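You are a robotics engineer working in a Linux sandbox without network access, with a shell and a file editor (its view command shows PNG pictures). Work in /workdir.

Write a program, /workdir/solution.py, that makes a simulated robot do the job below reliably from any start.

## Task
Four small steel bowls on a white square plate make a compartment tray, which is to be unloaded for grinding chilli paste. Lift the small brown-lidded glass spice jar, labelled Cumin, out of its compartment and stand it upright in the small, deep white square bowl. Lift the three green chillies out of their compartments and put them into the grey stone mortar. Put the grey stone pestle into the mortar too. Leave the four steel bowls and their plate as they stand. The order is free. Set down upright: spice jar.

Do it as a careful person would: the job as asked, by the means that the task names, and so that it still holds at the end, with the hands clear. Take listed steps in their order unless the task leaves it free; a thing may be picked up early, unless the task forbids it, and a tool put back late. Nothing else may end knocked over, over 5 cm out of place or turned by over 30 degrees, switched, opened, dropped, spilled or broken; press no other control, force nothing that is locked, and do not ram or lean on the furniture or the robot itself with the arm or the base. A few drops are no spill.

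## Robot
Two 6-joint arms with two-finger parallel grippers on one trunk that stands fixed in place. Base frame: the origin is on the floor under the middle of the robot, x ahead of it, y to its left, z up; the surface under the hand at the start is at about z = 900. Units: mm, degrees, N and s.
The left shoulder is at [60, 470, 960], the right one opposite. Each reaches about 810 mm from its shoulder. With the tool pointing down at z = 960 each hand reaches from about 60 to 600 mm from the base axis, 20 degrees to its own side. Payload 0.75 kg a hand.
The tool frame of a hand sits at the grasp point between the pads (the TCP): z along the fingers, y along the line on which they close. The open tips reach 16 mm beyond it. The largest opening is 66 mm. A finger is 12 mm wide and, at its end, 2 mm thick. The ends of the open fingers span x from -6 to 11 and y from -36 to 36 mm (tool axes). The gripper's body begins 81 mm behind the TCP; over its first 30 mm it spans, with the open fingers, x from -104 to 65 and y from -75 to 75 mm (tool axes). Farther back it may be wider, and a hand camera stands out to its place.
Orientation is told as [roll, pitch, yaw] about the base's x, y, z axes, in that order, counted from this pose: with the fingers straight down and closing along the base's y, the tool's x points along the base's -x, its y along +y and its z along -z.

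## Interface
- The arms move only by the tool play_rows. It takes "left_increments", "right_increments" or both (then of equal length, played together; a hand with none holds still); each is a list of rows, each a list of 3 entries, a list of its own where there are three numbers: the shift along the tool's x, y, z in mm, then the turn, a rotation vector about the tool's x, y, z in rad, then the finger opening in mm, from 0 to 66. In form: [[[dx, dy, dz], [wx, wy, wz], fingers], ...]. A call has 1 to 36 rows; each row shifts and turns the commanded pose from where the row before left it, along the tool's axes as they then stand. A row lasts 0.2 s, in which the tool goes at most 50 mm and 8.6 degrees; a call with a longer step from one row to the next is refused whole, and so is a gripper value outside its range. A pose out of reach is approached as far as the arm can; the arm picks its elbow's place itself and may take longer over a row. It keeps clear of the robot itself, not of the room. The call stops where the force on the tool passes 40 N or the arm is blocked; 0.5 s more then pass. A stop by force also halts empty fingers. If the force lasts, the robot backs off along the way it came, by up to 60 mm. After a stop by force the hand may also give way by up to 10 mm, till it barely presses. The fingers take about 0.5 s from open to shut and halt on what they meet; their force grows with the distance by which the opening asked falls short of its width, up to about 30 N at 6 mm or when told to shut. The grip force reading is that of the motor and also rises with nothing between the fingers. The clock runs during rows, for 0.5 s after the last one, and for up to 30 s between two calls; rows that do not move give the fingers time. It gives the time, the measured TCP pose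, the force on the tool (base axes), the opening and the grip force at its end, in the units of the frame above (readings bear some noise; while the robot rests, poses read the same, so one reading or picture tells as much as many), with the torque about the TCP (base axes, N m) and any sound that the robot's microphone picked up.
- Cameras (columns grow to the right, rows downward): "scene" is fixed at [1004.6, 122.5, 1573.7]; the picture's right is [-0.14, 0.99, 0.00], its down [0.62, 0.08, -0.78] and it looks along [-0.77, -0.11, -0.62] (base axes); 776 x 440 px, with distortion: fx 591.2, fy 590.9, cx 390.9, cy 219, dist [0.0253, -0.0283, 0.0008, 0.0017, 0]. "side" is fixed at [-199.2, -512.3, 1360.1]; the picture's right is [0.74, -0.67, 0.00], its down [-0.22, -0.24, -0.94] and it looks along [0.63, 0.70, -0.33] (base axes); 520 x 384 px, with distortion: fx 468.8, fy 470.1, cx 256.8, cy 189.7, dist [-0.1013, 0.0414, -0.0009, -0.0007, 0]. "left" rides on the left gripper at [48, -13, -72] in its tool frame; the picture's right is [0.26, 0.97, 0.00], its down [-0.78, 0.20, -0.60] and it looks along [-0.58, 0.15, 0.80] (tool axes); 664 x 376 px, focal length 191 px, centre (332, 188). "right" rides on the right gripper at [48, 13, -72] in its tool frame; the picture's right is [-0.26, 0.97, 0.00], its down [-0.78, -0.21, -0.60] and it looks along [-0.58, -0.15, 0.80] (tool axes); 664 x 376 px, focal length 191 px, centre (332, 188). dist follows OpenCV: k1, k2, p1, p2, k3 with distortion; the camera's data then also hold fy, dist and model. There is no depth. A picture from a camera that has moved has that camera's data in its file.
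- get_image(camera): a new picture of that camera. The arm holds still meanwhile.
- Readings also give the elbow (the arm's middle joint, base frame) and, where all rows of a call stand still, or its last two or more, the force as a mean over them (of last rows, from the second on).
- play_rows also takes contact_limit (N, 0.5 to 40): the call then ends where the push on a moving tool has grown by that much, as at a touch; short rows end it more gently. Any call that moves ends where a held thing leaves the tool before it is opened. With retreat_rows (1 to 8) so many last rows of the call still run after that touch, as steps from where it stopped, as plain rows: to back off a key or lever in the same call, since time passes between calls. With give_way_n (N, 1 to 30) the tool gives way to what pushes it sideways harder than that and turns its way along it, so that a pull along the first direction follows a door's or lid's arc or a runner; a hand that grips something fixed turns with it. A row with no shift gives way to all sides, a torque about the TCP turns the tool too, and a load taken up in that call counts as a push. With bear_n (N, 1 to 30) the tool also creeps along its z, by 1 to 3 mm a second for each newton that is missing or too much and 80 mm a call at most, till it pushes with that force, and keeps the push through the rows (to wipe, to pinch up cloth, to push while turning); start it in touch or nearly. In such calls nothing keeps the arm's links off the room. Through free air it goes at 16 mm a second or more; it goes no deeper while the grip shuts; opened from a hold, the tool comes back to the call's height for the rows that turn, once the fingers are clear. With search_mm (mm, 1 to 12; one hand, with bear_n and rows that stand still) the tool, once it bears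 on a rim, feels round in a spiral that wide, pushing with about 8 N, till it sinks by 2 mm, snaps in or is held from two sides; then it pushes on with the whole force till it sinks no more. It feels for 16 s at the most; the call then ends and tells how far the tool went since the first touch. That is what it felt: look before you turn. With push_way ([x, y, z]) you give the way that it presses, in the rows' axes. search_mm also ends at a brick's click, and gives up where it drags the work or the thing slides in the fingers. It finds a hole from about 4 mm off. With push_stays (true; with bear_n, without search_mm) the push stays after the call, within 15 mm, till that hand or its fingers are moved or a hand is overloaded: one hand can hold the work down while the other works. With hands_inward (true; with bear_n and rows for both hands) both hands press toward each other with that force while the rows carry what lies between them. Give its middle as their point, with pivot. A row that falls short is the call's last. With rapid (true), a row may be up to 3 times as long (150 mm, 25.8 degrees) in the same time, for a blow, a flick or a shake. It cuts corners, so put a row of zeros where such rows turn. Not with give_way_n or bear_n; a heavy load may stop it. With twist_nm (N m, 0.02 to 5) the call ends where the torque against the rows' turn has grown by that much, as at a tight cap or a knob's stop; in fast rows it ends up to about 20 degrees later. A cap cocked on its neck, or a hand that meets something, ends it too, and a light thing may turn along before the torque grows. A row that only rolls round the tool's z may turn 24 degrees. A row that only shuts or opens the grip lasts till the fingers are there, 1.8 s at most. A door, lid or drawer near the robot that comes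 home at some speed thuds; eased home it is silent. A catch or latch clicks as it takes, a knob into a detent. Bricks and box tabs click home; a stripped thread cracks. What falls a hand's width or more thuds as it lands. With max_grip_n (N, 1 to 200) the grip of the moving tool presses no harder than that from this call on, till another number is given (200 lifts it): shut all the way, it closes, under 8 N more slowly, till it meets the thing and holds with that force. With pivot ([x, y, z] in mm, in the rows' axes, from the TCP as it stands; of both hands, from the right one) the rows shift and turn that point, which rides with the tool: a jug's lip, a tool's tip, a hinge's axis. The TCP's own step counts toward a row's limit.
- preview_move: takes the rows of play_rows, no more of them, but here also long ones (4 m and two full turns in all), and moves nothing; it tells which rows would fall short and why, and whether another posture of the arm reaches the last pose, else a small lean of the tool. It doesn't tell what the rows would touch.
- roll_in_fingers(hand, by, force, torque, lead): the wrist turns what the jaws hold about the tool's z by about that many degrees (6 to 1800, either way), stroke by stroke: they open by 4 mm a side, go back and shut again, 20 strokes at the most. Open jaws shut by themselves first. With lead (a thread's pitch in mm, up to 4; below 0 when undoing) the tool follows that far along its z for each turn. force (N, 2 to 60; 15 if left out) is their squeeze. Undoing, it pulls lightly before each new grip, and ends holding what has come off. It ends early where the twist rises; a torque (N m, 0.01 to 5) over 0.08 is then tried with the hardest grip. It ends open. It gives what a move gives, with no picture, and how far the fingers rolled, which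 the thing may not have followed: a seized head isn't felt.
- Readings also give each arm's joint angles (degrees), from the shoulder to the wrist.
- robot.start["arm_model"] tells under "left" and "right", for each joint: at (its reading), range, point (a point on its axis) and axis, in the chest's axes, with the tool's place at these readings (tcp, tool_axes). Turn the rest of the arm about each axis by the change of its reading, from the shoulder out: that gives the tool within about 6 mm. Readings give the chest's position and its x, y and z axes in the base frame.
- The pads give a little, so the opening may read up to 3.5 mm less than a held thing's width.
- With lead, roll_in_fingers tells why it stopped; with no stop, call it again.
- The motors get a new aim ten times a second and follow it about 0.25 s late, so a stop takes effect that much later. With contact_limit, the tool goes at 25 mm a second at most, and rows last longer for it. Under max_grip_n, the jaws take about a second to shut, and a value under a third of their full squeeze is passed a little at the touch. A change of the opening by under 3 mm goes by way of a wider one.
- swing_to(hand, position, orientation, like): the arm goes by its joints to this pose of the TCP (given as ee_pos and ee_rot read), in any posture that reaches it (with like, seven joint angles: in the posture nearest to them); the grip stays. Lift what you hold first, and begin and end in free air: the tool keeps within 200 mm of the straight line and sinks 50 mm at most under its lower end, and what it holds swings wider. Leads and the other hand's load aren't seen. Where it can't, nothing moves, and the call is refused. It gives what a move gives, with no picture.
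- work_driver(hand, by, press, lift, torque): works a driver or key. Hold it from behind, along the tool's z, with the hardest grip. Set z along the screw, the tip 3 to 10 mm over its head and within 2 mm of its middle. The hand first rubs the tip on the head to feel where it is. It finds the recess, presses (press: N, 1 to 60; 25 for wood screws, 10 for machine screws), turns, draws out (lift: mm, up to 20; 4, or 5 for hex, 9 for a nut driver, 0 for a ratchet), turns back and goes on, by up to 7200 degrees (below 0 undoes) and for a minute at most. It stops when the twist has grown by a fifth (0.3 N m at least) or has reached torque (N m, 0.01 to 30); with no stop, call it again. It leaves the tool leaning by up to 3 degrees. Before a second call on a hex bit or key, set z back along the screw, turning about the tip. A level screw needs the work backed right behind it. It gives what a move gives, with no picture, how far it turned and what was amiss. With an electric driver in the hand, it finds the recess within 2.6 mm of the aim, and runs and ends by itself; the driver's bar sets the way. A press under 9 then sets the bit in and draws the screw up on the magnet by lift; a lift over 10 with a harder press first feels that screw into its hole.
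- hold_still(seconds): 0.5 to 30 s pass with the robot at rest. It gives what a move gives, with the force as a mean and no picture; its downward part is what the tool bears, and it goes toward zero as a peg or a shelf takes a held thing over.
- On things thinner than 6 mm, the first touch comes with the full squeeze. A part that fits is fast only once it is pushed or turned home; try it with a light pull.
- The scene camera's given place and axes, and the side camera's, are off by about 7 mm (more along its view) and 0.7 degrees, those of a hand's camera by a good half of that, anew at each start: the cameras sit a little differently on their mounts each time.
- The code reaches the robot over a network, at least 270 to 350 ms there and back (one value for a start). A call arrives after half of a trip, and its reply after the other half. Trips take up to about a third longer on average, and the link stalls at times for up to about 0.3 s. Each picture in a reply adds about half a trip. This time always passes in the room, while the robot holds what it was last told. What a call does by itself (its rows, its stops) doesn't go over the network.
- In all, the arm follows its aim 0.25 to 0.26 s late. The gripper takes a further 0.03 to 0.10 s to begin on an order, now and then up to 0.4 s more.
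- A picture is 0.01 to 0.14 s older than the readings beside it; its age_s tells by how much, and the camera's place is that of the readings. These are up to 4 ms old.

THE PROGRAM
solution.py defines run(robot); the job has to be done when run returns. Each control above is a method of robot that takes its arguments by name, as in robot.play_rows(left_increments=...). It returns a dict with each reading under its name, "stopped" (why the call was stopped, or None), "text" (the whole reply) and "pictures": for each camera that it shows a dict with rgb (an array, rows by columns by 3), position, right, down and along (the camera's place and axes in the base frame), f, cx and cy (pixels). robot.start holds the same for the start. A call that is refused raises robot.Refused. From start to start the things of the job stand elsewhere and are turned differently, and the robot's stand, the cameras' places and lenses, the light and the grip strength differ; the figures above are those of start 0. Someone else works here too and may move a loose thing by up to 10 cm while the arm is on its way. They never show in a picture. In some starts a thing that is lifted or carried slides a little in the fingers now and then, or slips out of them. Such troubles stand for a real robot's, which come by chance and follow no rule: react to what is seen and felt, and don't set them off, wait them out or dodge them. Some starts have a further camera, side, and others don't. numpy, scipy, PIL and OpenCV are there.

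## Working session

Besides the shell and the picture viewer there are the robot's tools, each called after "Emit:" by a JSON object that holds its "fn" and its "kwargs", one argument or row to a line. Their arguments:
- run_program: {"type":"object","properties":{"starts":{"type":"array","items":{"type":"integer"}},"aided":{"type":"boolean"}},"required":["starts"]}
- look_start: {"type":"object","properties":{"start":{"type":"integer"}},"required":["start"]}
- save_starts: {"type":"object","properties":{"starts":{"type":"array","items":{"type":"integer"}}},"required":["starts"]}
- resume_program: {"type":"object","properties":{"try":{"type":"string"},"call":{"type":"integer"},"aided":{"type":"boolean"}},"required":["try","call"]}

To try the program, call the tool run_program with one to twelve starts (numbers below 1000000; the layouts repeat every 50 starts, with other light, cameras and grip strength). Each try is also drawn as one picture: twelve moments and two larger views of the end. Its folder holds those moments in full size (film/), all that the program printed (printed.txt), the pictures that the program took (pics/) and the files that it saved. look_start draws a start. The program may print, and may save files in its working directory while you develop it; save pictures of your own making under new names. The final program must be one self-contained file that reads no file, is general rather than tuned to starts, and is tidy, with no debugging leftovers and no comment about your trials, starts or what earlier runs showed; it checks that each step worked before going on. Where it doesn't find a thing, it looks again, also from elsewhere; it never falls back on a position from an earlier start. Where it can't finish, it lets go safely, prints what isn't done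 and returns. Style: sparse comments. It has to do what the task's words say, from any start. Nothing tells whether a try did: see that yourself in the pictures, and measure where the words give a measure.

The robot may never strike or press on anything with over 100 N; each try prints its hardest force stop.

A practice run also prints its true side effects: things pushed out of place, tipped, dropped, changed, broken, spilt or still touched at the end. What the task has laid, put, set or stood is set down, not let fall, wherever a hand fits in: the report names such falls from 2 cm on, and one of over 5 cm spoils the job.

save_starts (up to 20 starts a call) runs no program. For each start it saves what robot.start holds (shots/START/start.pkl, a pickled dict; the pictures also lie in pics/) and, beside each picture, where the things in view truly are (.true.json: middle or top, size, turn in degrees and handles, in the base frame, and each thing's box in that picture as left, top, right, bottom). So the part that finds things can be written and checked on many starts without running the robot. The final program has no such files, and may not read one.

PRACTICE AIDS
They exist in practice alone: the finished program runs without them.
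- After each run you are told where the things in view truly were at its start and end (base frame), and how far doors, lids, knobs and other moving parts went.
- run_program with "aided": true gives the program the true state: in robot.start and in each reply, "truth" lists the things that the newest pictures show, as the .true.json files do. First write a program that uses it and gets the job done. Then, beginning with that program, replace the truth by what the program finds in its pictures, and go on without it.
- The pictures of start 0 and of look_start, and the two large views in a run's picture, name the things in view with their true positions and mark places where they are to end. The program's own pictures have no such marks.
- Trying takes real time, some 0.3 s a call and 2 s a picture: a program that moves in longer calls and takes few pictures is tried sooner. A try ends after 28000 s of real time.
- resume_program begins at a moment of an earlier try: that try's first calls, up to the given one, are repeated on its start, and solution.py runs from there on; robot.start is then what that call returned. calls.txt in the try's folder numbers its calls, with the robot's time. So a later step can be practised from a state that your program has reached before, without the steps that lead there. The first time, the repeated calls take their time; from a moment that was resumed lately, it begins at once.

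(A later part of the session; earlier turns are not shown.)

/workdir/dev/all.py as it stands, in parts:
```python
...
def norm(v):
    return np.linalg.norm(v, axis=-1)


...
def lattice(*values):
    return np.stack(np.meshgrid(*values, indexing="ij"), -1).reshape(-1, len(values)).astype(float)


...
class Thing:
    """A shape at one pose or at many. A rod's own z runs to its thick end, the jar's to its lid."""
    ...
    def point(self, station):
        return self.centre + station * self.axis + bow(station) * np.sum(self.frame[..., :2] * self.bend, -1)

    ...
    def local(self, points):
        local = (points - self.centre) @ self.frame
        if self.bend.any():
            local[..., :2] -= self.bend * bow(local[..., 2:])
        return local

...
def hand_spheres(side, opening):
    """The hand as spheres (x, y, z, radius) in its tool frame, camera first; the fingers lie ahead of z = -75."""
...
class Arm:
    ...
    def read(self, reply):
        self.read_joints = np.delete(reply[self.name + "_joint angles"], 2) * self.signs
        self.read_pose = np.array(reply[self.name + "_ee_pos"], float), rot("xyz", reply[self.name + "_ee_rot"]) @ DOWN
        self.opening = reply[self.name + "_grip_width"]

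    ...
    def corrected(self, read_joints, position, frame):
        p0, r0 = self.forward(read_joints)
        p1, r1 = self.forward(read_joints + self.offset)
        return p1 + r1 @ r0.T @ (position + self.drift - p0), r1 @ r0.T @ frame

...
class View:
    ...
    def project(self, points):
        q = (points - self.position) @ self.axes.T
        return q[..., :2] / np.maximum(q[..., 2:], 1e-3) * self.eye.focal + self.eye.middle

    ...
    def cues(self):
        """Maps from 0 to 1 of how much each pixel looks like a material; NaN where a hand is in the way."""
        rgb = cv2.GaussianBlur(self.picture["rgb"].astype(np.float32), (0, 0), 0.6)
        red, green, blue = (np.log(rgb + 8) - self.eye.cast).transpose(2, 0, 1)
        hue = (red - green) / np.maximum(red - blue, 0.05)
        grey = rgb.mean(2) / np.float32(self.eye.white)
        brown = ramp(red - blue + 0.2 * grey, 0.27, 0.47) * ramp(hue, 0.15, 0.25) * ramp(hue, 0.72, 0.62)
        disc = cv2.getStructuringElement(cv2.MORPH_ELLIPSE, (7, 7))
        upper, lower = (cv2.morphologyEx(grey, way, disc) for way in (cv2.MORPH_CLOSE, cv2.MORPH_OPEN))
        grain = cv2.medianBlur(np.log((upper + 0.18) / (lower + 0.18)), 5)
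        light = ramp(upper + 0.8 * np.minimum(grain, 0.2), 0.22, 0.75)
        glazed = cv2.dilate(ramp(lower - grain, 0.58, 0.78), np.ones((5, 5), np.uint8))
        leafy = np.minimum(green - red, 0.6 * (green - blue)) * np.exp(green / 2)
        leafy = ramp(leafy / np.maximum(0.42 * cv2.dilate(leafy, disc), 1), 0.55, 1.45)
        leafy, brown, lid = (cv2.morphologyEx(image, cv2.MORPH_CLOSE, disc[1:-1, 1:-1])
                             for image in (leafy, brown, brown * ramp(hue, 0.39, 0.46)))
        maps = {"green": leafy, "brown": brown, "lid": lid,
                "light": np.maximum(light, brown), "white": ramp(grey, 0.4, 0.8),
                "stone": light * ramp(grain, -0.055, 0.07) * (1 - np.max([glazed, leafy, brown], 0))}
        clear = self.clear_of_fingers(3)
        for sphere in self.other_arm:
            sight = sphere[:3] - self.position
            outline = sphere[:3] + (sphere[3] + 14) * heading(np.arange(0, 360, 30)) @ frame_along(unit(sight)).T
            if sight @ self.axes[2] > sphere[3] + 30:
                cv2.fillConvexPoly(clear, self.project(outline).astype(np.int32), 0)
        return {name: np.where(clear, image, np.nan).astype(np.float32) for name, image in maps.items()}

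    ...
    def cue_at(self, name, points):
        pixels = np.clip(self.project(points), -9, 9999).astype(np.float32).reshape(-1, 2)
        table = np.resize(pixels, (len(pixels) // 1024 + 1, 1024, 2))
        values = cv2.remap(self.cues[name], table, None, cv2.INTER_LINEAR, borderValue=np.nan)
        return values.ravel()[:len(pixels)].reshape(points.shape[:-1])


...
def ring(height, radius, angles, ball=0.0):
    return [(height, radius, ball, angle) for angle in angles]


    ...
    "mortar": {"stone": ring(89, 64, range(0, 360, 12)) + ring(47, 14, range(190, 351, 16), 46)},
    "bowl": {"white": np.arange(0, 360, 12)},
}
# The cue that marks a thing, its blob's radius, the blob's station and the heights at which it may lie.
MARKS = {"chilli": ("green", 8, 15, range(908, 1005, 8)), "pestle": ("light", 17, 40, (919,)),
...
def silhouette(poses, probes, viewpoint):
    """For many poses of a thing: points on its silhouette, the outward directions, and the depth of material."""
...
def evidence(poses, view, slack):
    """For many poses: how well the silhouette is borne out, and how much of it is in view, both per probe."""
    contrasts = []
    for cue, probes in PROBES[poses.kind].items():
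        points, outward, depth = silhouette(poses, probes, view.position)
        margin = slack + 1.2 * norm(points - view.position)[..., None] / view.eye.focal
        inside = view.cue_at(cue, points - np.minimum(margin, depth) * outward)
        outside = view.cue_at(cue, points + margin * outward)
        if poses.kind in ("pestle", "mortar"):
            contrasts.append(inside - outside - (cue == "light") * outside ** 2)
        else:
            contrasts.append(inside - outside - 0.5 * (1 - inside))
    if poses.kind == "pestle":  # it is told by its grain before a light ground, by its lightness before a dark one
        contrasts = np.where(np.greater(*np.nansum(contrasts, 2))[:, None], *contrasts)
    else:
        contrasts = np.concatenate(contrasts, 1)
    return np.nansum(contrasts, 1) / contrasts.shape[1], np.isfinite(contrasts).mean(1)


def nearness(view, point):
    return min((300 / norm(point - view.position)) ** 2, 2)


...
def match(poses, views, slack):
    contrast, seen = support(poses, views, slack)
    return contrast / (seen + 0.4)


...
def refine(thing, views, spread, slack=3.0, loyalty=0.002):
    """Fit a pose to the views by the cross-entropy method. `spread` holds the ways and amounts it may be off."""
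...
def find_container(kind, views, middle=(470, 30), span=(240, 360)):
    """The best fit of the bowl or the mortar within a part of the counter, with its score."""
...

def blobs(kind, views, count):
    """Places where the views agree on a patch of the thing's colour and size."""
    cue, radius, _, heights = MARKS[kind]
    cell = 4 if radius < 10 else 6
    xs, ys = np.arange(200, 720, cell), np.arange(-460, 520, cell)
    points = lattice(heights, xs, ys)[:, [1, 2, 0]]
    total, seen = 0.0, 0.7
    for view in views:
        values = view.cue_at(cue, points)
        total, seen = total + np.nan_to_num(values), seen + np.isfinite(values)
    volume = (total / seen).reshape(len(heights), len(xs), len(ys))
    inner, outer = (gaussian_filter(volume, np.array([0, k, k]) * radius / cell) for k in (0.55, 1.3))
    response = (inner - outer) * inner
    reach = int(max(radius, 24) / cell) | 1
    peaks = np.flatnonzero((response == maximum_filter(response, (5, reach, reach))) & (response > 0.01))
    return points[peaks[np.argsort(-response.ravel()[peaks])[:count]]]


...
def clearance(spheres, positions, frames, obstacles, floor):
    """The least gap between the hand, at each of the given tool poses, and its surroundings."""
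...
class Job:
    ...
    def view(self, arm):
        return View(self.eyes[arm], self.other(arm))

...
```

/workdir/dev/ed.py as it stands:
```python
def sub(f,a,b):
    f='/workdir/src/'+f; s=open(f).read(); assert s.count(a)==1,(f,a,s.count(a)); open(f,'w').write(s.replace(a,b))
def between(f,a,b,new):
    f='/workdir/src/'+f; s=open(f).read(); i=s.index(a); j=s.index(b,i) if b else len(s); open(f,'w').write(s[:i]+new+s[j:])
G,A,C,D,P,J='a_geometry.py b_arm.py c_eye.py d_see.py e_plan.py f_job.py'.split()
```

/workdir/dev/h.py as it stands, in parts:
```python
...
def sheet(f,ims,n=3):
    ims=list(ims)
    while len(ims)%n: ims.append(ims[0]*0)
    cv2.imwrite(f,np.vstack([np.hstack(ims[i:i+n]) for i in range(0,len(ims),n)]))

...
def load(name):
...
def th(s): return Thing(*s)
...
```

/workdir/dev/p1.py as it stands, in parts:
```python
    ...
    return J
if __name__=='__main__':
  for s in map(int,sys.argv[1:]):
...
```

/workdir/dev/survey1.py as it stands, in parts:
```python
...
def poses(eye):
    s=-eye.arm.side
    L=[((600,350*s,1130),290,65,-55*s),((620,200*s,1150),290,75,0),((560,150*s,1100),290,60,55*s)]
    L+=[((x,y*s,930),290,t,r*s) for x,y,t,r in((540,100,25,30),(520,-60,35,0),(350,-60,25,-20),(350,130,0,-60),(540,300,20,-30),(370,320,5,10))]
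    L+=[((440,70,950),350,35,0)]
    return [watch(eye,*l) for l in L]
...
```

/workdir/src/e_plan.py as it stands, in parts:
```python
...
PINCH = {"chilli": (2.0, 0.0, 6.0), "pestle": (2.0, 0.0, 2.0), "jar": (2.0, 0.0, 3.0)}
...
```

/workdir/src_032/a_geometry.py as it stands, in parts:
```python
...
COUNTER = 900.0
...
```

View /workdir/dev/g1.png

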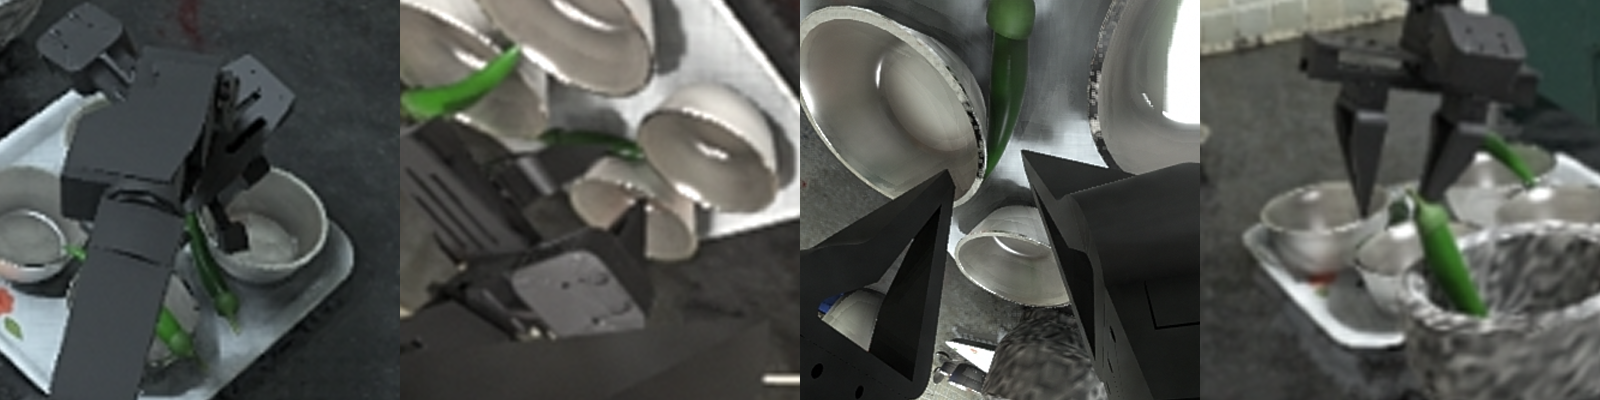

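```bash
cd /workdir/dev && sed -n 40,80p h.py && export OMP_NUM_THREADS=1 OPENBLAS_NUM_THREADS=1 && ls ../runs/*/log.pkl | sed 's/.*runs.//; s/.log.pkl//' | tail -45 | tr '\n' ' '; python3 - <<'E'
import json
T=json.load(open('/workdir/shots/22/pics/000_right.true.json')); T=T if isinstance(T,list) else T['things']
for t in T:
    if t['name'] in('small steel bowl','chilli','square plate'): print(t)
E
```

```text
    a=np.degrees(np.arccos(np.clip(abs(t.frame[:,0]@u.frame[:,0]) if t.kind=='bowl' else t.axis@u.axis,-1,1)))
    return '%d,%d,%d/%d'%(*(t.centre-u.centre).round(),round(a))

def load(name):
    d=sorted(glob.glob(f'/workdir/runs/*{name}'))[-1] if '_' not in str(name) else f'/workdir/runs/{name}'
    L=pickle.load(open(d+'/log.pkl','rb'))
    rb=types.SimpleNamespace(start=L['start']); A={h:Arm(rb,h) for h in('right','left')}; E={h:Eye(A[h]) for h in A}
    for h,e in L['eyes'].items():
        A[h].offset=e.pop('offset'); A[h].displace(e.pop('drift')); E[h].__dict__.update(e)
    V=[]
    for x in L['views']:
        v=View.__new__(View); v.__dict__.update(x); v.eye=E[x['h']]; V.append(v)
    return A,E,V,L
def th(s): return Thing(*s)
def crop(v,c,r=90,size=300,cue=None,W=(),col=(255,0,255),W2=()):
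    c=np.array(c,float); u=v.project(c); h=r*v.eye.focal/max((c-v.position)@v.axes[2],30); s=size/2/h
    M=np.array([[s,0,size/2-s*u[0]],[0,s,size/2-s*u[1]]])
    im=v.picture['rgb'][:,:,::-1]
    if cue:
        q=v.cues[cue]; im=np.repeat((np.nan_to_num(q)*255).astype(np.uint8)[...,None],3,2); im[np.isnan(q)]=(90,0,0)
    im=cv2.warpAffine(np.ascontiguousarray(im),M,(size,size),flags=cv2.INTER_LINEAR)
    for WW,cc in((W,col),(W2,(0,255,255))):
      for t in WW:
        for cue,pr in PROBES[t.kind].items():
            for p in v.project(silhouette(t.varied(np.zeros((1,8))),pr,v.position)[0][0]):
                p=M@np.r_[p,1]
                if abs(p).max()<3000: cv2.circle(im,tuple(p.round().astype(int).tolist()),1,cc,-1)
    cv2.putText(im,str(v.id)+v.h[0],(3,14),0,.5,(0,255,255),1)
    return im
015_start52 015_start53 015_start54 015_start56 015_start57 015_start60 018_start112 018_start113 018_start50 018_start51 018_start59 018_start60 022_start114 022_start115 022_start116 022_start117 022_start51 022_start60 025_start151 025_start160 025_start164 025_start165 025_start166 025_start167 027_start200 028_start200 028_start209 028_start210 028_start213 028_start216 028_start217 031_start250 031_start256 031_start258 031_start259 031_start260 031_start266 032_start252 032_start253 032_start255 032_start261 032_start268 035_start121 035_start21 035_start71 {'name': 'chilli', 'centre': [453.0, -267.0, 949.0], 'size': [123.0, 18.0, 20.0], 'yaw': -90.0, 'tilt': 0, 'foot_top_z': [939.0, 959.0], 'box': [300, 181, 360, 198]}
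{'name': 'chilli', 'centre': [547.0, -173.0, 949.0], 'size': [124.0, 19.0, 22.0], 'yaw': -90.0, 'tilt': 1, 'foot_top_z': [938.0, 961.0], 'box': [356, 207, 412, 224]}
{'name': 'chilli', 'centre': [547.0, -267.0, 949.0], 'size': [123.0, 18.0, 18.0], 'yaw': -90.0, 'tilt': 1, 'foot_top_z': [939.0, 958.0], 'box': [315, 214, 368, 229]}
{'name': 'small steel bowl', 'centre': [453.0, -173.0, 921.0], 'size': [80.0, 76.0, 37.0], 'yaw': -90.0, 'tilt': 0, 'foot_top_z': [903.0, 940.0], 'box': [355, 155, 399, 194]}
{'name': 'small steel bowl', 'centre': [453.0, -267.0, 921.0], 'size': [80.0, 76.0, 37.0], 'yaw': -90.0, 'tilt': 0, 'foot_top_z': [903.0, 940.0], 'box': [309, 166, 351, 204]}
{'name': 'square plate', 'centre': [500.0, -220.0, 908.0], 'size': [227.0, 239.0, 17.0], 'yaw': -90.0, 'tilt': 0, 'foot_top_z': [900.0, 917.0], 'box': [292, 132, 410, 235]}
{'name': 'small steel bowl', 'centre': [547.0, -173.0, 921.0], 'size': [80.0, 76.0, 37.0], 'yaw': -90.0, 'tilt': 0, 'foot_top_z': [903.0, 940.0], 'box': [364, 195, 402, 224]}
{'name': 'small steel bowl', 'centre': [547.0, -267.0, 921.0], 'size': [80.0, 76.0, 37.0], 'yaw': -90.0, 'tilt': 0, 'foot_top_z': [903.0, 940.0], 'box': [323, 200, 360, 232]}
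```

```bash
cd /workdir/dev && export OMP_NUM_THREADS=1 OPENBLAS_NUM_THREADS=1 && cat > k1.py <<'E'
from h import *
def rect(v,c,z=940,r=60,n=160):
    g=lattice(np.linspace(r,-r,n),np.linspace(r,-r,n),[0])+[c[0],c[1],z]
    u=np.clip(v.project(g),-9,9999).astype(np.float32).reshape(n,n,2)
    im=cv2.remap(v.picture['rgb'][:,:,::-1].copy(),u,None,cv2.INTER_CUBIC); cv2.putText(im,str(v.id),(2,12),0,.4,(0,0,255),1); return im
if __name__=='__main__':
  ims=[]
  for n in('035_start21','031_start250','031_start258','025_start165','028_start213','031_start266'):
    A,E,V,L=load(n)
    ev=[e for e in L['events'] if e['name']=='pick' and e['thing'][0]=='chilli'][3]
    c=ev['out'][1]; ids=list(dict.fromkeys(ev['views']))
    for i in ([4,6,8,15]+ids+[0]*4)[:8]: ims.append(rect(V[i],c))
  sheet('g1.png',ims,8)
E
python3 k1.py
```

```text
(no output)
```

View /workdir/dev/g1.png

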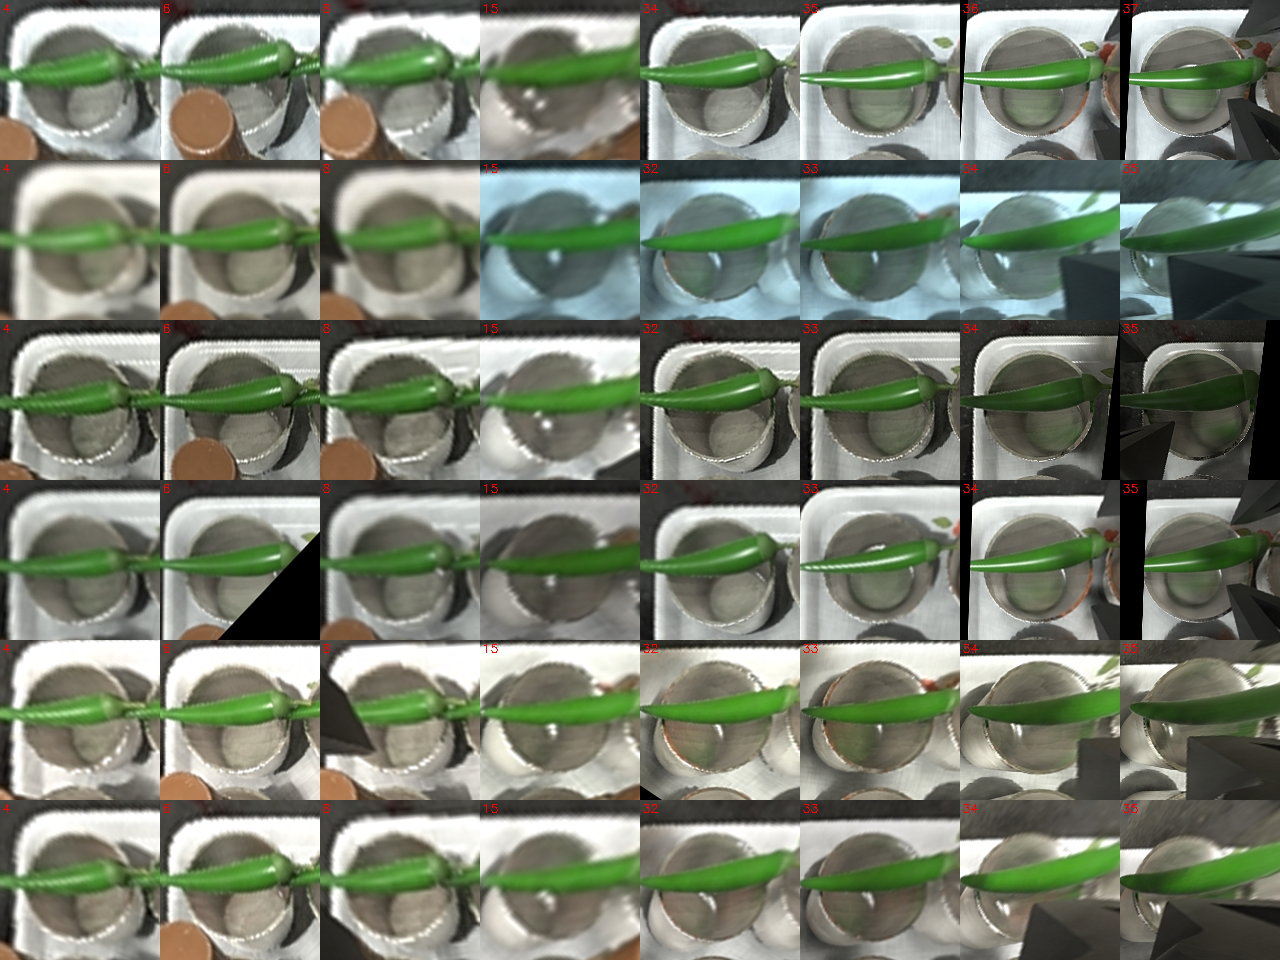

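```bash
cd /workdir/dev && export OMP_NUM_THREADS=1 OPENBLAS_NUM_THREADS=1 && python3 - <<'E'
from ed import *
sub(C,'''        maps = {"green": leafy, "brown": brown, "lid": lid,
''','''        maps = {"green": leafy, "brown": brown, "lid": lid,
                "steel": np.where(cv2.dilate(leafy, disc[2:-2, 2:-2]) < 0.5, 1 - np.sqrt(grey), np.nan),
''')
sub(D,'''    "bowl": {"white": np.arange(0, 360, 12)},
''','''    "bowl": {"white": np.arange(0, 360, 12)},
    "compartment": {"steel": ring(40, 38.5, range(0, 360, 10))},
''')
sub(D,'''            contrasts.append(inside - outside - (cue == "light") * outside ** 2)
''','''            contrasts.append(inside - outside - (cue == "light") * outside ** 2)
        elif poses.kind == "compartment":
            contrasts.append(np.tanh(12 * (inside - outside)))
''')
E
cat > k2.py <<'E'
from h import *
from k1 import rect
np.set_printoptions(precision=0)
ims=[]
for n in sys.argv[2:]:
    A,E,V,L=load(n)
    st=[e for e in L['events'] if e['name']=='stock'][0]; SV=[V[i] for i in st['views']]
    T=np.unique(np.round([t['centre'] for v in SV for t in v.truth if t['name']=='small steel bowl']),axis=0); T[:,2]=900
    out=n[-8:]; B=[]
    t0=time.process_time()
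    for c in T:
        b,s=find_container('compartment',SV,c[:2]+[15,-10],(36,36)); B.append(b); out+=' %d,%d/%.2f'%(*(b.centre-c)[:2].round(),s)
    out+=' %.1fs'%(time.process_time()-t0)
    for ev in [e for e in L['events'] if e['name']=='pick' and e['thing'][0]=='chilli'][1:6:2]:
        t=th(ev['out']); b=min(B,key=lambda b:norm(b.centre-t.centre)); W=[V[i] for i in ev['views']]
        b2,s=refine(b,W,np.array([4,4,3,0,0,0,0,0.]))
        out+=' | %d,%d,%d/%.2f ch %d,%d,%d'%(*(b2.centre-b.centre).round(),s,*(t.point(0)-b2.centre).round())
        im=rect(W[-1],b2.centre,b2.centre[2]+40); 
        for a in range(0,360,15): cv2.circle(im,(int(round(79.5+51*np.cos(np.radians(a)))),int(round(79.5+51*np.sin(np.radians(a))))),0,(0,0,255),-1)
        ims.append(im)
    print(out)
sheet(sys.argv[1],ims,9)
E
(python3 k2.py g1.png 035_start21 035_start71 035_start121 031_start250 031_start256 031_start258 031_start259 031_start260 031_start266 >o1.txt 2>&1 & python3 k2.py g2.png 025_start151 025_start160 025_start164 025_start165 025_start166 025_start167 028_start209 028_start213 028_start217 > o2.txt 2>&1; wait); cat o1.txt o2.txt; python3 -c "
import cv2,numpy as np; cv2.imwrite('g1.png',np.vstack([cv2.imread('g1.png'),cv2.imread('g2.png')]))"
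```

```text
_start21 0,-4/0.50 0,-1/0.75 -13,-16/0.25 2,-3/0.56 1.7s | -3,-1,5/0.35 ch 14,10,48 | -3,4,0/0.76 ch 0,-7,45 | -1,0,-1/0.69 ch 0,-3,53
_start71 1,-3/0.52 1,-1/0.74 -11,-15/0.23 1,0/0.59 2.0s | 18,3,-6/0.55 ch -8,6,58 | 0,0,-1/0.70 ch -2,-2,46 | -1,-1,0/0.78 ch 0,-3,53
start121 0,-3/0.48 1,0/0.72 -14,-14/0.31 2,-2/0.55 2.0s | -2,-2,5/0.31 ch 14,10,47 | -2,3,-3/0.71 ch 0,-3,48 | -1,0,-1/0.78 ch 0,-3,55
start250 -5,-6/0.55 -6,-7/0.74 -4,-7/0.61 -6,-7/0.73 2.0s | 0,0,0/0.66 ch -1,-2,50 | -2,2,-5/0.61 ch 6,-2,47 | 0,2,1/0.55 ch 4,-7,48
start256 -2,-3/0.57 -2,-4/0.70 -1,-5/0.60 -2,-4/0.73 2.0s | -2,0,2/0.52 ch 2,-4,49 | 0,-2,1/0.61 ch 3,3,40 | 0,-3,-1/0.48 ch 1,-2,52
start258 -1,1/0.53 -1,-1/0.72 0,-2/0.48 -1,-1/0.62 2.0s | -2,0,3/0.54 ch 3,-4,47 | -2,-2,3/0.86 ch 7,0,39 | 0,-4,3/0.55 ch 4,-3,47
start259 0,0/0.49 -1,1/0.75 0,0/0.48 0,-1/0.64 2.0s | 0,-4,-1/0.67 ch -1,-2,52 | -6,-2,3/0.79 ch 6,-3,41 | -2,-2,0/0.45 ch 0,-4,53
start260 1,3/0.51 0,3/0.72 2,22/0.34 1,3/0.68 2.1s | 5,-5,-2/0.39 ch -9,-22,55 | -2,0,0/0.76 ch 1,-1,47 | -2,-2,0/0.72 ch 0,-5,55
start266 -2,-1/0.54 -2,0/0.77 0,15/0.34 -1,-1/0.69 1.9s | -2,-16,-2/0.64 ch 0,-4,54 | -1,0,-5/0.58 ch 4,-1,47 | 0,0,0/0.79 ch 1,-4,53
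start151 -1,-2/0.50 -1,-2/0.70 -1,-3/0.57 -1,-2/0.65 1.7s | 0,1,1/0.68 ch 0,-3,48 | -1,2,-1/0.69 ch 3,1,44 | -1,-1,1/0.45 ch 2,-1,50
start160 2,3/0.57 1,3/0.75 1,18/0.42 1,2/0.75 2.0s | 3,-9,-2/0.50 ch -4,-12,54 | 1,0,-2/0.35 ch -2,-5,50 | -1,-3,2/0.69 ch 0,-2,49
start164 2,-10/0.41 -1,0/0.67 0,-11/0.43 0,0/0.72 2.1s | 6,-1,-3/0.41 ch -4,7,51 | 1,-2,4/0.79 ch 4,3,37 | 1,6,9/0.43 ch -1,1,40
start165 5,-12/0.42 3,0/0.66 1,-12/0.45 3,-3/0.65 2.0s | 7,1,-3/0.44 ch -1,9,45 | 3,6,-6/0.72 ch 3,-6,46 | -1,7,6/0.64 ch 0,0,41
start166 -4,-2/0.52 -4,-1/0.74 -2,19/0.32 -1,1/0.70 2.0s | 0,-10,-4/0.37 ch -2,-14,56 | -4,-4,-5/0.59 ch 4,-1,49 | 1,0,0/0.76 ch 0,-3,53
start167 -2,4/0.56 -5,2/0.71 -3,2/0.62 -4,2/0.73 2.1s | 2,-1,-1/0.70 ch -1,-4,53 | 1,0,-4/0.57 ch 8,-1,45 | -1,-2,1/0.40 ch 2,-4,49
start209 -2,0/0.50 -4,1/0.73 -1,-7/0.39 -2,-1/0.64 1.9s | -3,4,-1/0.48 ch 1,-4,51 | -3,-2,0/0.57 ch 3,-3,44 | 1,-2,-1/0.37 ch 0,-3,51
start213 0,3/0.51 -1,3/0.69 0,2/0.61 0,2/0.68 2.1s | 9,-8,-1/0.59 ch -9,5,53 | -5,-1,1/0.66 ch 3,-3,48 | -1,4,4/0.61 ch 0,-19,52
start217 -3,4/0.54 -4,2/0.71 -2,2/0.60 -4,2/0.72 1.9s | 9,-6,3/0.53 ch -7,1,48 | -1,1,-2/0.63 ch 7,-2,46 | 4,5,-1/0.55 ch 1,-15,51
```

View /workdir/dev/g1.png

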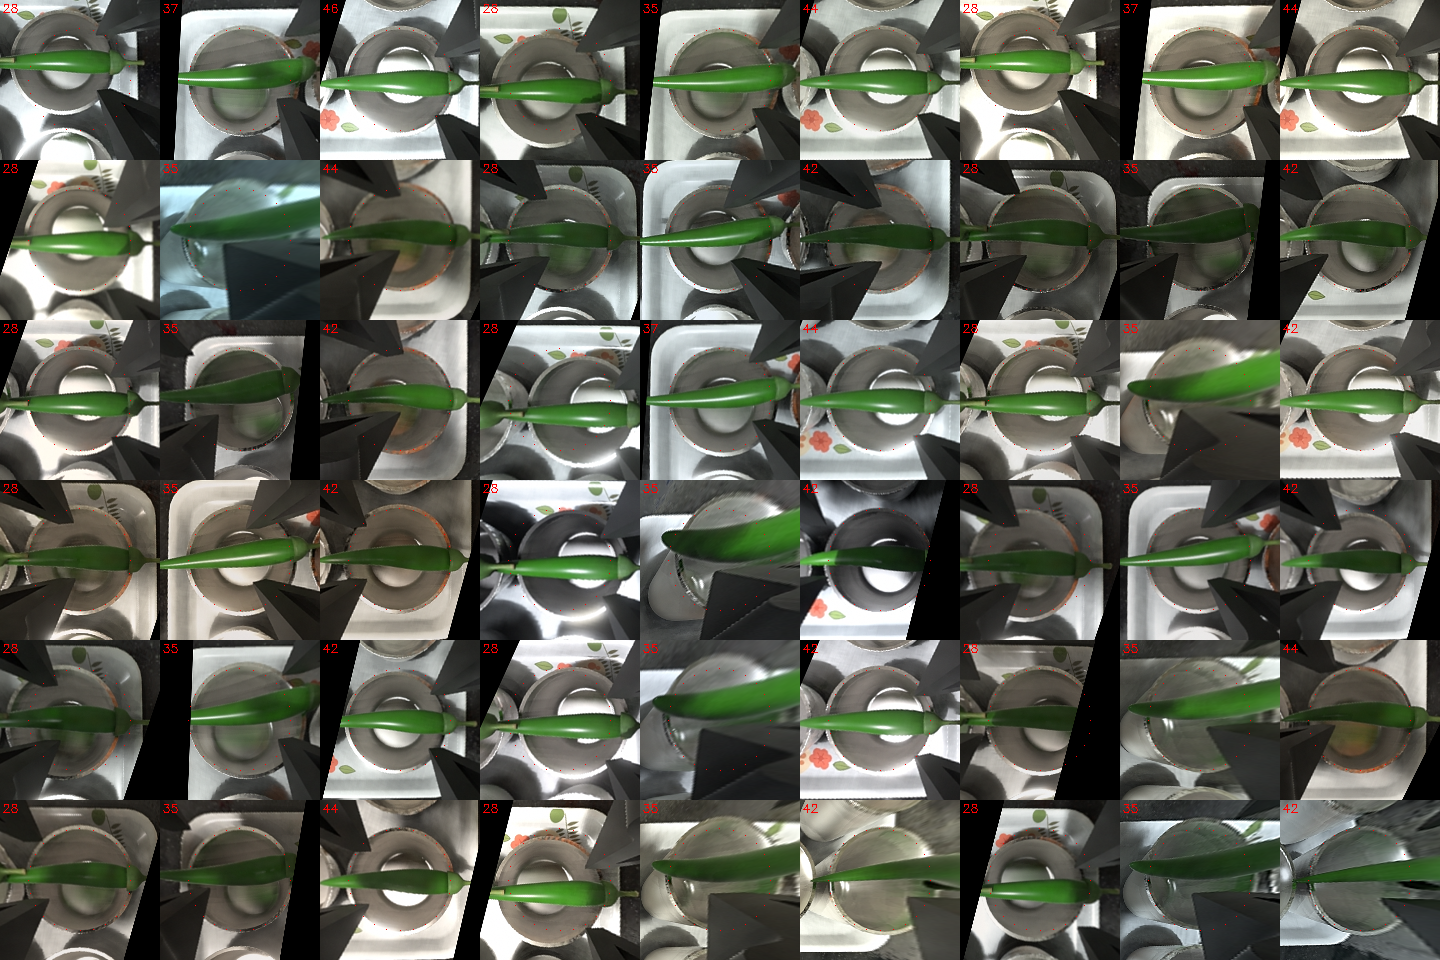

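```bash
cd /workdir/dev && export OMP_NUM_THREADS=1 OPENBLAS_NUM_THREADS=1 && cat > k3.py <<'E'
from h import *
import h as H
np.set_printoptions(precision=1)
def diffs(poses,view,R,slack):
    points,outward,_=silhouette(poses,ring(40,R,range(0,360,10)),view.position)
    margin=slack+1.2*norm(points-view.position)[...,None]/view.eye.focal
    return view.cue_at('steel',points-margin*outward)-view.cue_at('steel',points+margin*outward)
PAR=list(product((36.5,38.5),(0,1.5),(6,15),(0,.5,1)))
def scores(poses,views):
    D={(R,s):[diffs(poses,v,R,s) for v in views] for R in(36.5,38.5) for s in(0,1.5)}; out=[]
    for R,s,k,n in PAR:
        a=b=0
        for v,d in zip(views,D[R,s]):
            c=np.tanh(k*d); c=np.maximum(c,-n*c); w=nearness(v,poses.centre.mean(0))
            a=a+w*np.nansum(c,1)/36; b=b+w*np.isfinite(c).mean(1)
        out.append(a/(b+.4))
    return np.array(out)
R1=[];R2=[]
for n in sys.argv[2:]:
    A,E,V,L=load(n)
    st=[e for e in L['events'] if e['name']=='stock'][0]; SV=[V[i] for i in st['views']]
    T=np.unique(np.round([t['centre'] for v in SV for t in v.truth if t['name']=='small steel bowl']),axis=0); T[:,2]=900
    g=lattice(range(-30,31,2),range(-30,31,2),[0]); e=[];m=[]
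    for c in T:
        S=scores(Thing('compartment',c+g,[np.eye(3)]*len(g)),SV); e.append(g[S.argmax(1)])
        m.append([(s.max(),s[norm(g-g[s.argmax()])>7].max()) for s in S])
    e=np.array(e); off=np.median(e.reshape(-1,3),0); R1.append((e-off,m))
    for ev in [e for e in L['events'] if e['name']=='pick' and e['thing'][0]=='chilli'][1:6:2]:
        t=th(ev['out']); c=min(T+off,key=lambda c:norm(c-t.centre)); W=[V[i] for i in dict.fromkeys(ev['views'])]
        g=lattice(np.arange(-9,9.1,1.5),np.arange(-9,9.1,1.5),np.arange(-6,6.1,1.5))
        S=scores(Thing('compartment',c+g,[np.eye(3)]*len(g)),W); R2.append((int(np.argmin(norm(T+off-c))),t.point(0)-c-g[S.argmax(1)],g[S.argmax(1)],t.point(0)-c))
pickle.dump((PAR,R1,R2),open(sys.argv[1],'wb'))
E
(python3 k3.py a.pkl 035_start21 035_start71 035_start121 031_start250 031_start256 031_start258 031_start259 031_start260 031_start266 >o1.txt 2>&1 & python3 k3.py b.pkl 025_start151 025_start160 025_start164 025_start165 025_start166 025_start167 028_start209 028_start213 028_start217 > o2.txt 2>&1; wait); cat o1.txt o2.txt; python3 - <<'E'
import pickle,numpy as np
np.set_printoptions(precision=1,suppress=True,linewidth=200)
P,a1,a2=pickle.load(open('a.pkl','rb')); _,b1,b2=pickle.load(open('b.pkl','rb'))
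e=np.concatenate([x[0] for x in a1+b1]); m=np.concatenate([x[1] for x in a1+b1]); R=a2+b2
idx=np.array([r[0] for r in R]); c=np.array([r[1] for r in R]); g=np.array([r[2] for r in R]); c0=np.array([r[3] for r in R])
for i,p in enumerate(P):
    n=np.linalg.norm(e[:,i],axis=1)
    print(p,'surv rms %.1f max %.0f score %.2f min %.2f margin %.2f'%(np.sqrt((n**2).mean()),n.max(),m[:,i,0].mean(),m[:,i,0].min(),(1-m[:,i,1]/m[:,i,0]).min()),'shift',g[:,i].mean(0),g[:,i].std(0),*[c[idx==k,i].std(0) for k in(0,2,3)])
for k in(0,2,3): print(k,c0[idx==k].mean(0),c0[idx==k].std(0),c[idx==k,14].mean(0))
E
```

```text
(36.5, 0, 6, 0) surv rms 2.3 max 5 score 0.44 min 0.35 margin 0.02 shift [ 0.1 -0.9  3.7] [3.  3.3 3.3] [2.2 3.7 3.1] [1.7 1.6 3.2] [5.1 3.2 5.1]
(36.5, 0, 6, 0.5) surv rms 2.5 max 5 score 0.46 min 0.37 margin 0.01 shift [-0.4 -0.6  4.3] [2.5 4.  2.6] [2.1 3.8 3.2] [1.9 1.5 2.9] [4.2 4.7 4. ]
(36.5, 0, 6, 1) surv rms 11.8 max 31 score 0.48 min 0.40 margin 0.00 shift [-0.4 -0.1  4.2] [2.6 4.  3. ] [1.5 5.8 3.2] [2.8 1.9 3.9] [3.8 4.4 3.4]
(36.5, 0, 15, 0) surv rms 1.7 max 3 score 0.62 min 0.49 margin 0.04 shift [-0.5 -0.9  4.1] [2.5 3.4 2.9] [2.1 4.  2.9] [1.4 1.4 2.9] [3.  3.4 4.8]
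(36.5, 0, 15, 0.5) surv rms 1.7 max 3 score 0.64 min 0.54 margin 0.03 shift [-0.1 -0.1  4.7] [2.1 3.8 2.4] [1.5 5.4 2.5] [1.4 1.4 2.9] [3.2 5.  3.7]
(36.5, 0, 15, 1) surv rms 2.2 max 6 score 0.67 min 0.58 margin 0.01 shift [-0.  -0.1  4.9] [2.2 4.1 2.1] [1.5 5.4 2.5] [1.6 1.3 2.8] [3.3 5.1 3.1]
(36.5, 1.5, 6, 0) surv rms 1.3 max 3 score 0.53 min 0.37 margin 0.03 shift [-0.4 -0.2  2.6] [2.5 3.3 3.3] [1.9 5.6 3.5] [1.7 1.  4.1] [3.6 3.4 4.7]
(36.5, 1.5, 6, 0.5) surv rms 1.4 max 4 score 0.54 min 0.40 margin 0.04 shift [-0.5  0.4  3.8] [2.  3.9 2.4] [1.7 5.7 3.6] [1.9 1.2 3.6] [2.7 4.6 3.2]
(36.5, 1.5, 6, 1) surv rms 14.0 max 38 score 0.57 min 0.48 margin 0.00 shift [-0.4  0.7  4.4] [2.2 3.8 2.3] [1.8 5.4 3.7] [1.9 1.9 3.7] [2.8 5.2 2.9]
(36.5, 1.5, 15, 0) surv rms 1.4 max 3 score 0.68 min 0.49 margin 0.05 shift [-0.6 -0.4  2.2] [2.2 2.6 2.6] [1.6 4.  3.5] [1.4 1.1 4.1] [3.4 3.  3.4]
(36.5, 1.5, 15, 0.5) surv rms 1.4 max 3 score 0.71 min 0.54 margin 0.05 shift [-0.6 -0.2  2.8] [2.1 3.3 2.8] [1.4 5.4 3.5] [1.6 1.2 3.9] [3.  3.2 4.3]
(36.5, 1.5, 15, 1) surv rms 6.8 max 31 score 0.74 min 0.63 margin 0.00 shift [-0.3  0.2  4.1] [2.2 4.  2.3] [0.9 5.4 3.9] [1.7 1.3 3.5] [3.1 5.5 3. ]
(38.5, 0, 6, 0) surv rms 1.2 max 3 score 0.54 min 0.40 margin 0.18 shift [ 0.3 -0.6  0.6] [2.5 2.8 2.7] [1.1 4.8 2.9] [1.4 0.7 3.8] [4.1 3.3 4.3]
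(38.5, 0, 6, 0.5) surv rms 1.2 max 3 score 0.55 min 0.43 margin 0.17 shift [-0.1 -0.1  1.4] [2.  3.1 2.4] [1.2 4.7 3.2] [1.5 0.8 3.9] [2.4 4.4 3.1]
(38.5, 0, 6, 1) surv rms 1.4 max 3 score 0.57 min 0.46 margin 0.06 shift [-0.1 -0.2  2.3] [2.2 3.3 2.7] [0.8 4.8 4. ] [1.6 1.  4.4] [2.4 4.5 3. ]
(38.5, 0, 15, 0) surv rms 1.5 max 3 score 0.69 min 0.52 margin 0.06 shift [-0.2 -0.9  0.6] [1.9 2.5 2.7] [1.1 4.6 3. ] [1.3 0.8 3.6] [2.1 3.3 4.1]
(38.5, 0, 15, 0.5) surv rms 1.4 max 3 score 0.72 min 0.58 margin 0.05 shift [-0.1 -0.   1.3] [2.  3.2 2.4] [1.2 4.7 3.3] [1.4 0.8 3.7] [2.2 4.6 2.7]
(38.5, 0, 15, 1) surv rms 1.7 max 4 score 0.74 min 0.63 margin 0.04 shift [-0.4 -0.2  2.5] [2.4 3.6 2.7] [1.1 4.9 3.9] [1.5 1.  4.2] [2.3 5.2 2.8]
(38.5, 1.5, 6, 0) surv rms 2.0 max 4 score 0.56 min 0.37 margin 0.09 shift [-0.1 -0.4  0.1] [2.2 3.  2.9] [1.2 4.7 3.7] [1.8 1.4 3.5] [2.2 3.8 3.3]
(38.5, 1.5, 6, 0.5) surv rms 2.1 max 4 score 0.58 min 0.41 margin 0.07 shift [-0.2  0.2  1.1] [2.1 3.6 2.6] [1.2 4.9 3.5] [1.4 1.3 3.2] [2.4 5.1 2.4]
(38.5, 1.5, 6, 1) surv rms 8.6 max 37 score 0.61 min 0.49 margin 0.00 shift [-0.1  0.1  2.5] [2.3 3.5 2.6] [1.5 4.9 4. ] [2.3 1.6 4.4] [2.4 4.9 2.1]
(38.5, 1.5, 15, 0) surv rms 2.4 max 4 score 0.69 min 0.49 margin 0.05 shift [ 0.1 -0.5 -1.2] [2.4 2.5 3.3] [1.2 3.8 4.1] [1.3 1.2 3.1] [3.1 3.3 3.8]
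(38.5, 1.5, 15, 0.5) surv rms 2.3 max 4 score 0.73 min 0.56 margin 0.03 shift [ 0.  -0.4 -0.1] [2.2 2.6 3.3] [1.1 3.8 4.1] [1.3 0.9 3.2] [2.3 3.6 3.2]
(38.5, 1.5, 15, 1) surv rms 5.1 max 37 score 0.76 min 0.64 margin 0.01 shift [-0.2 -0.1  2.3] [2.5 3.2 2.6] [1.8 4.5 3.5] [2.3 1.3 4.8] [2.6 4.7 2.4]
0 [ 1.4 -5.1 51.3] [1.8 2.5 2.2] [ 0.6 -4.8 48.6]
2 [ 0.7 -4.5 50.6] [2.  1.8 2.4] [ 0.7 -2.9 49.2]
3 [ 2.9 -2.  43.8] [2.9 2.5 2.5] [ 3.9 -3.2 41. ]
```

```bash
cd /workdir/dev && export OMP_NUM_THREADS=1 OPENBLAS_NUM_THREADS=1 && python3 - <<'E'
from ed import *
sub(D,'''np.tanh(12 * (inside - outside))''','''np.tanh(6 * np.maximum(inside - outside, 0))''')
sub(D,'''def blobs(kind, views, count):''','''def find_rim(near, views, span):
    """The best fit of a steel bowl's rim within `span` of a thing, with its score."""
    spots = lattice(*(np.arange(m - span, m + span + 1, 1.5) for m in near.centre[:2]), [COUNTER])
    poses = Thing("compartment", spots, [np.eye(3)] * len(spots))
    scores = match(poses, views, 0.0)
    return poses[scores.argmax()], scores.max()


def blobs(kind, views, count):''')
E
cat > k4.py <<'E'
from h import *
import re
np.set_printoptions(precision=0)
for n in sys.argv[1:]:
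    A,E,V,L=load(n); log=open(f'/workdir/runs/{n}/log.txt').read().splitlines()
    st=[e for e in L['events'] if e['name']=='stock'][0]; SV=[V[i] for i in st['views']]
    T=np.unique(np.round([t['centre'] for v in SV for t in v.truth if t['name']=='small steel bowl']),axis=0); T[:,2]=900
    B=[find_rim(Thing('jar',c),SV,15)[0] for c in T]; out=n[-8:]
    M=[m for m in L['moves'] if m['caller']=='pick']
    for ev in [e for e in L['events'] if e['name']=='pick' and e['thing'][0]=='chilli'][1:6:2]:
        t=th(ev['out']); v=V[ev['views'][-1]]; a=v.eye.arm
        i=[k for k,m in enumerate(M) if np.allclose(m['rq'],v.read_joints)][0]
        P=[a.corrected(m['rq'],*m['read']) for m in M[i+1:i+3]]; P=[x for x in P if x[0][2]<990]
        if not P: continue
        p,f=min(P,key=lambda x:x[0][2]); sp=hand_spheres(a.side,v.opening)
        g=clearance(sp,p[None],f[None],B,0)[0]; tips=(p+sp[sp[:,2]>15,:3]@f.T)[:,2]
        b=min(B,key=lambda b:norm(b.centre-t.centre)); b2,s=find_rim(b,[V[k] for k in ev['views'][:2]],18)
        nud=[l for l in log if 'NUDGE' in l and 0<=int(l.split()[0])-ev['clock']+1<9]
        loc=t.local(p[None]+f@PINCH['chilli'])[0]
        out+=' | %d%s s%d gap%.1f tip%d r%d ax%.0f %s %s'%(B.index(b),a.name[0],loc[2],g,tips.min()-940,np.degrees(np.arcsin(f[2,1])),((t.point(loc[2])-p)@f)[2],'(%d,%d/%.2f)'%(*(b2.centre-b.centre)[:2],s),'NUDGE' if nud else '')
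    print(out)
E
(python3 k4.py 035_start21 035_start71 035_start121 031_start250 031_start256 031_start258 031_start259 031_start260 031_start266 028_start210 >o1.txt 2>&1 & python3 k4.py 025_start151 025_start160 025_start164 025_start165 025_start166 025_start167 028_start209 028_start213 028_start217 028_start216 > o2.txt 2>&1; wait); cat o1.txt o2.txt
```

```text
_start21 | 2r s19 gap3.3 tip-2 r12 ax6 (-3,1/0.50)  | 3r s18 gap-0.9 tip-10 r32 ax8 (-1,0/0.53) NUDGE | 0r s-486 gap885.9 tip-54 r-2 ax-31 (0,-1/0.49) 
_start71 | 2r s19 gap1.1 tip-5 r7 ax3 (-1,0/0.52)  | 3r s18 gap0.8 tip-7 r22 ax8 (-3,0/0.57)  | 0r s-488 gap890.4 tip-49 r-2 ax-14 (-1,0/0.41) 
start121 | 2r s18 gap1.4 tip-4 r12 ax5 (-3,0/0.49)  | 3r s24 gap-0.1 tip-10 r22 ax6 (-1,0/0.55)  | 0r s-487 gap891.4 tip-48 r-2 ax-23 (0,0/0.52) 
start250 | 2r s19 gap3.9 tip-2 r-11 ax9 (-1,0/0.41)  | 3l s-19 gap-0.6 tip-14 r28 ax7 (-3,4/0.42)  | 0r s-21 gap3.8 tip-5 r-8 ax5 (-1,-3/0.38) 
start256 | 2r s-10 gap11.3 tip-3 r-10 ax6 (0,-1/0.49)  | 3r s5 gap5.1 tip-9 r6 ax7 (0,-1/0.58)  | 0r s-20 gap5.8 tip0 r1 ax6 (0,-1/0.47) 
start258 | 2r s-9 gap10.4 tip-4 r-16 ax6 (-1,-1/0.52)  | 3r s-20 gap2.4 tip-12 r-25 ax6 (0,0/0.60)  | 0r s-20 gap5.1 tip-3 r-8 ax6 (1,0/0.46) 
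start259 | 2r s18 gap0.1 tip-5 r-6 ax3 (0,-1/0.46)  | 3r s-20 gap4.1 tip-14 r-25 ax4 (0,-1/0.56)  | 0r s-20 gap7.5 tip0 r-7 ax5 (1,0/0.46) 
start260 | 2r s20 gap2.6 tip-1 r-5 ax6 (0,0/0.48)  | 3r s19 gap2.7 tip-6 r15 ax6 (-1,-1/0.54)  | 0r s20 gap4.0 tip2 r0 ax5 (1,-1/0.47) 
start266 | 2r s20 gap1.8 tip-2 r-5 ax5 (0,1/0.49)  | 3l s-20 gap-0.1 tip-16 r39 ax6 (-4,3/0.43) NUDGE | 0r s18 gap4.6 tip0 r-3 ax6 (0,-1/0.51) 
start210 | 2r s20 gap2.7 tip-1 r-1 ax5 (-1,0/0.46)  | 3l s-9 gap0.0 tip-9 r36 ax7 (-3,-6/0.35) NUDGE | 0r s20 gap6.3 tip4 r0 ax7 (0,-1/0.47) 
start151 | 2r s-10 gap10.0 tip-2 r-3 ax6 (-1,0/0.52)  | 3r s5 gap7.4 tip-9 r5 ax7 (-1,0/0.48)  | 0r s-21 gap6.2 tip-1 r1 ax6 (-1,-1/0.42) 
start160 | 2r s19 gap5.0 tip0 r1 ax7 (-1,-1/0.52)  | 3l s-20 gap0.6 tip-9 r40 ax7 (-3,-3/0.37)  | 0r s-31 gap-0.3 tip-1 r-1 ax6 (0,0/0.54) 
start164 | 2r s-11 gap9.0 tip-3 r-4 ax7 (0,1/0.43)  | 3r s4 gap4.9 tip-12 r12 ax6 (0,1/0.50)  | 0r s-10 gap9.5 tip-2 r-1 ax5 (-1,-3/0.41) 
start165 | 2r s-11 gap1.9 tip-10 r-7 ax6 (1,4/0.41)  | 3r s19 gap-0.9 tip-16 r28 ax6 (1,3/0.42)  | 0r s20 gap-0.2 tip-6 r8 ax6 (-6,-6/0.30) 
start166 | 2r s22 gap2.4 tip-2 r-6 ax6 (0,0/0.48)  | 3l s-20 gap-0.6 tip-18 r34 ax5 (-4,1/0.40)  | 0r s22 gap4.9 tip0 r-3 ax6 (0,0/0.50) 
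start167 | 2r s-30 gap-1.1 tip-3 r-1 ax3 (1,0/0.49)  | 3l s-10 gap0.8 tip-14 r14 ax6 (-1,1/0.42)  | 0r s-30 gap-0.8 tip-7 r-11 ax4 (1,-1/0.48) 
start209 | 2r s-22 gap5.1 tip-4 r-11 ax5 (0,-1/0.51)  | 3r s-21 gap2.8 tip-10 r-18 ax7 (0,-1/0.59)  | 0r s-19 gap4.3 tip-5 r8 ax4 (0,-1/0.40) 
start213 | 2r s19 gap1.7 tip-1 r1 ax5 (0,0/0.48)  | 3l s-9 gap1.7 tip-7 r25 ax7 (-4,-3/0.37)  | 0l s-20 gap11.3 tip2 r16 ax6 (-1,-4/0.39) 
start217 | 2r s20 gap-0.9 tip-1 r-4 ax7 (1,0/0.39)  | 3l s-9 gap-0.8 tip-11 r21 ax8 (-1,0/0.40)  | 0l s-21 gap4.7 tip-4 r7 ax6 (-3,1/0.40) 
start216 | 2r s26 gap-1.1 tip-1 r1 ax5 (-1,0/0.49) NUDGE | 3l s-10 gap-1.1 tip-15 r37 ax8 (-4,3/0.43) NUDGE
```

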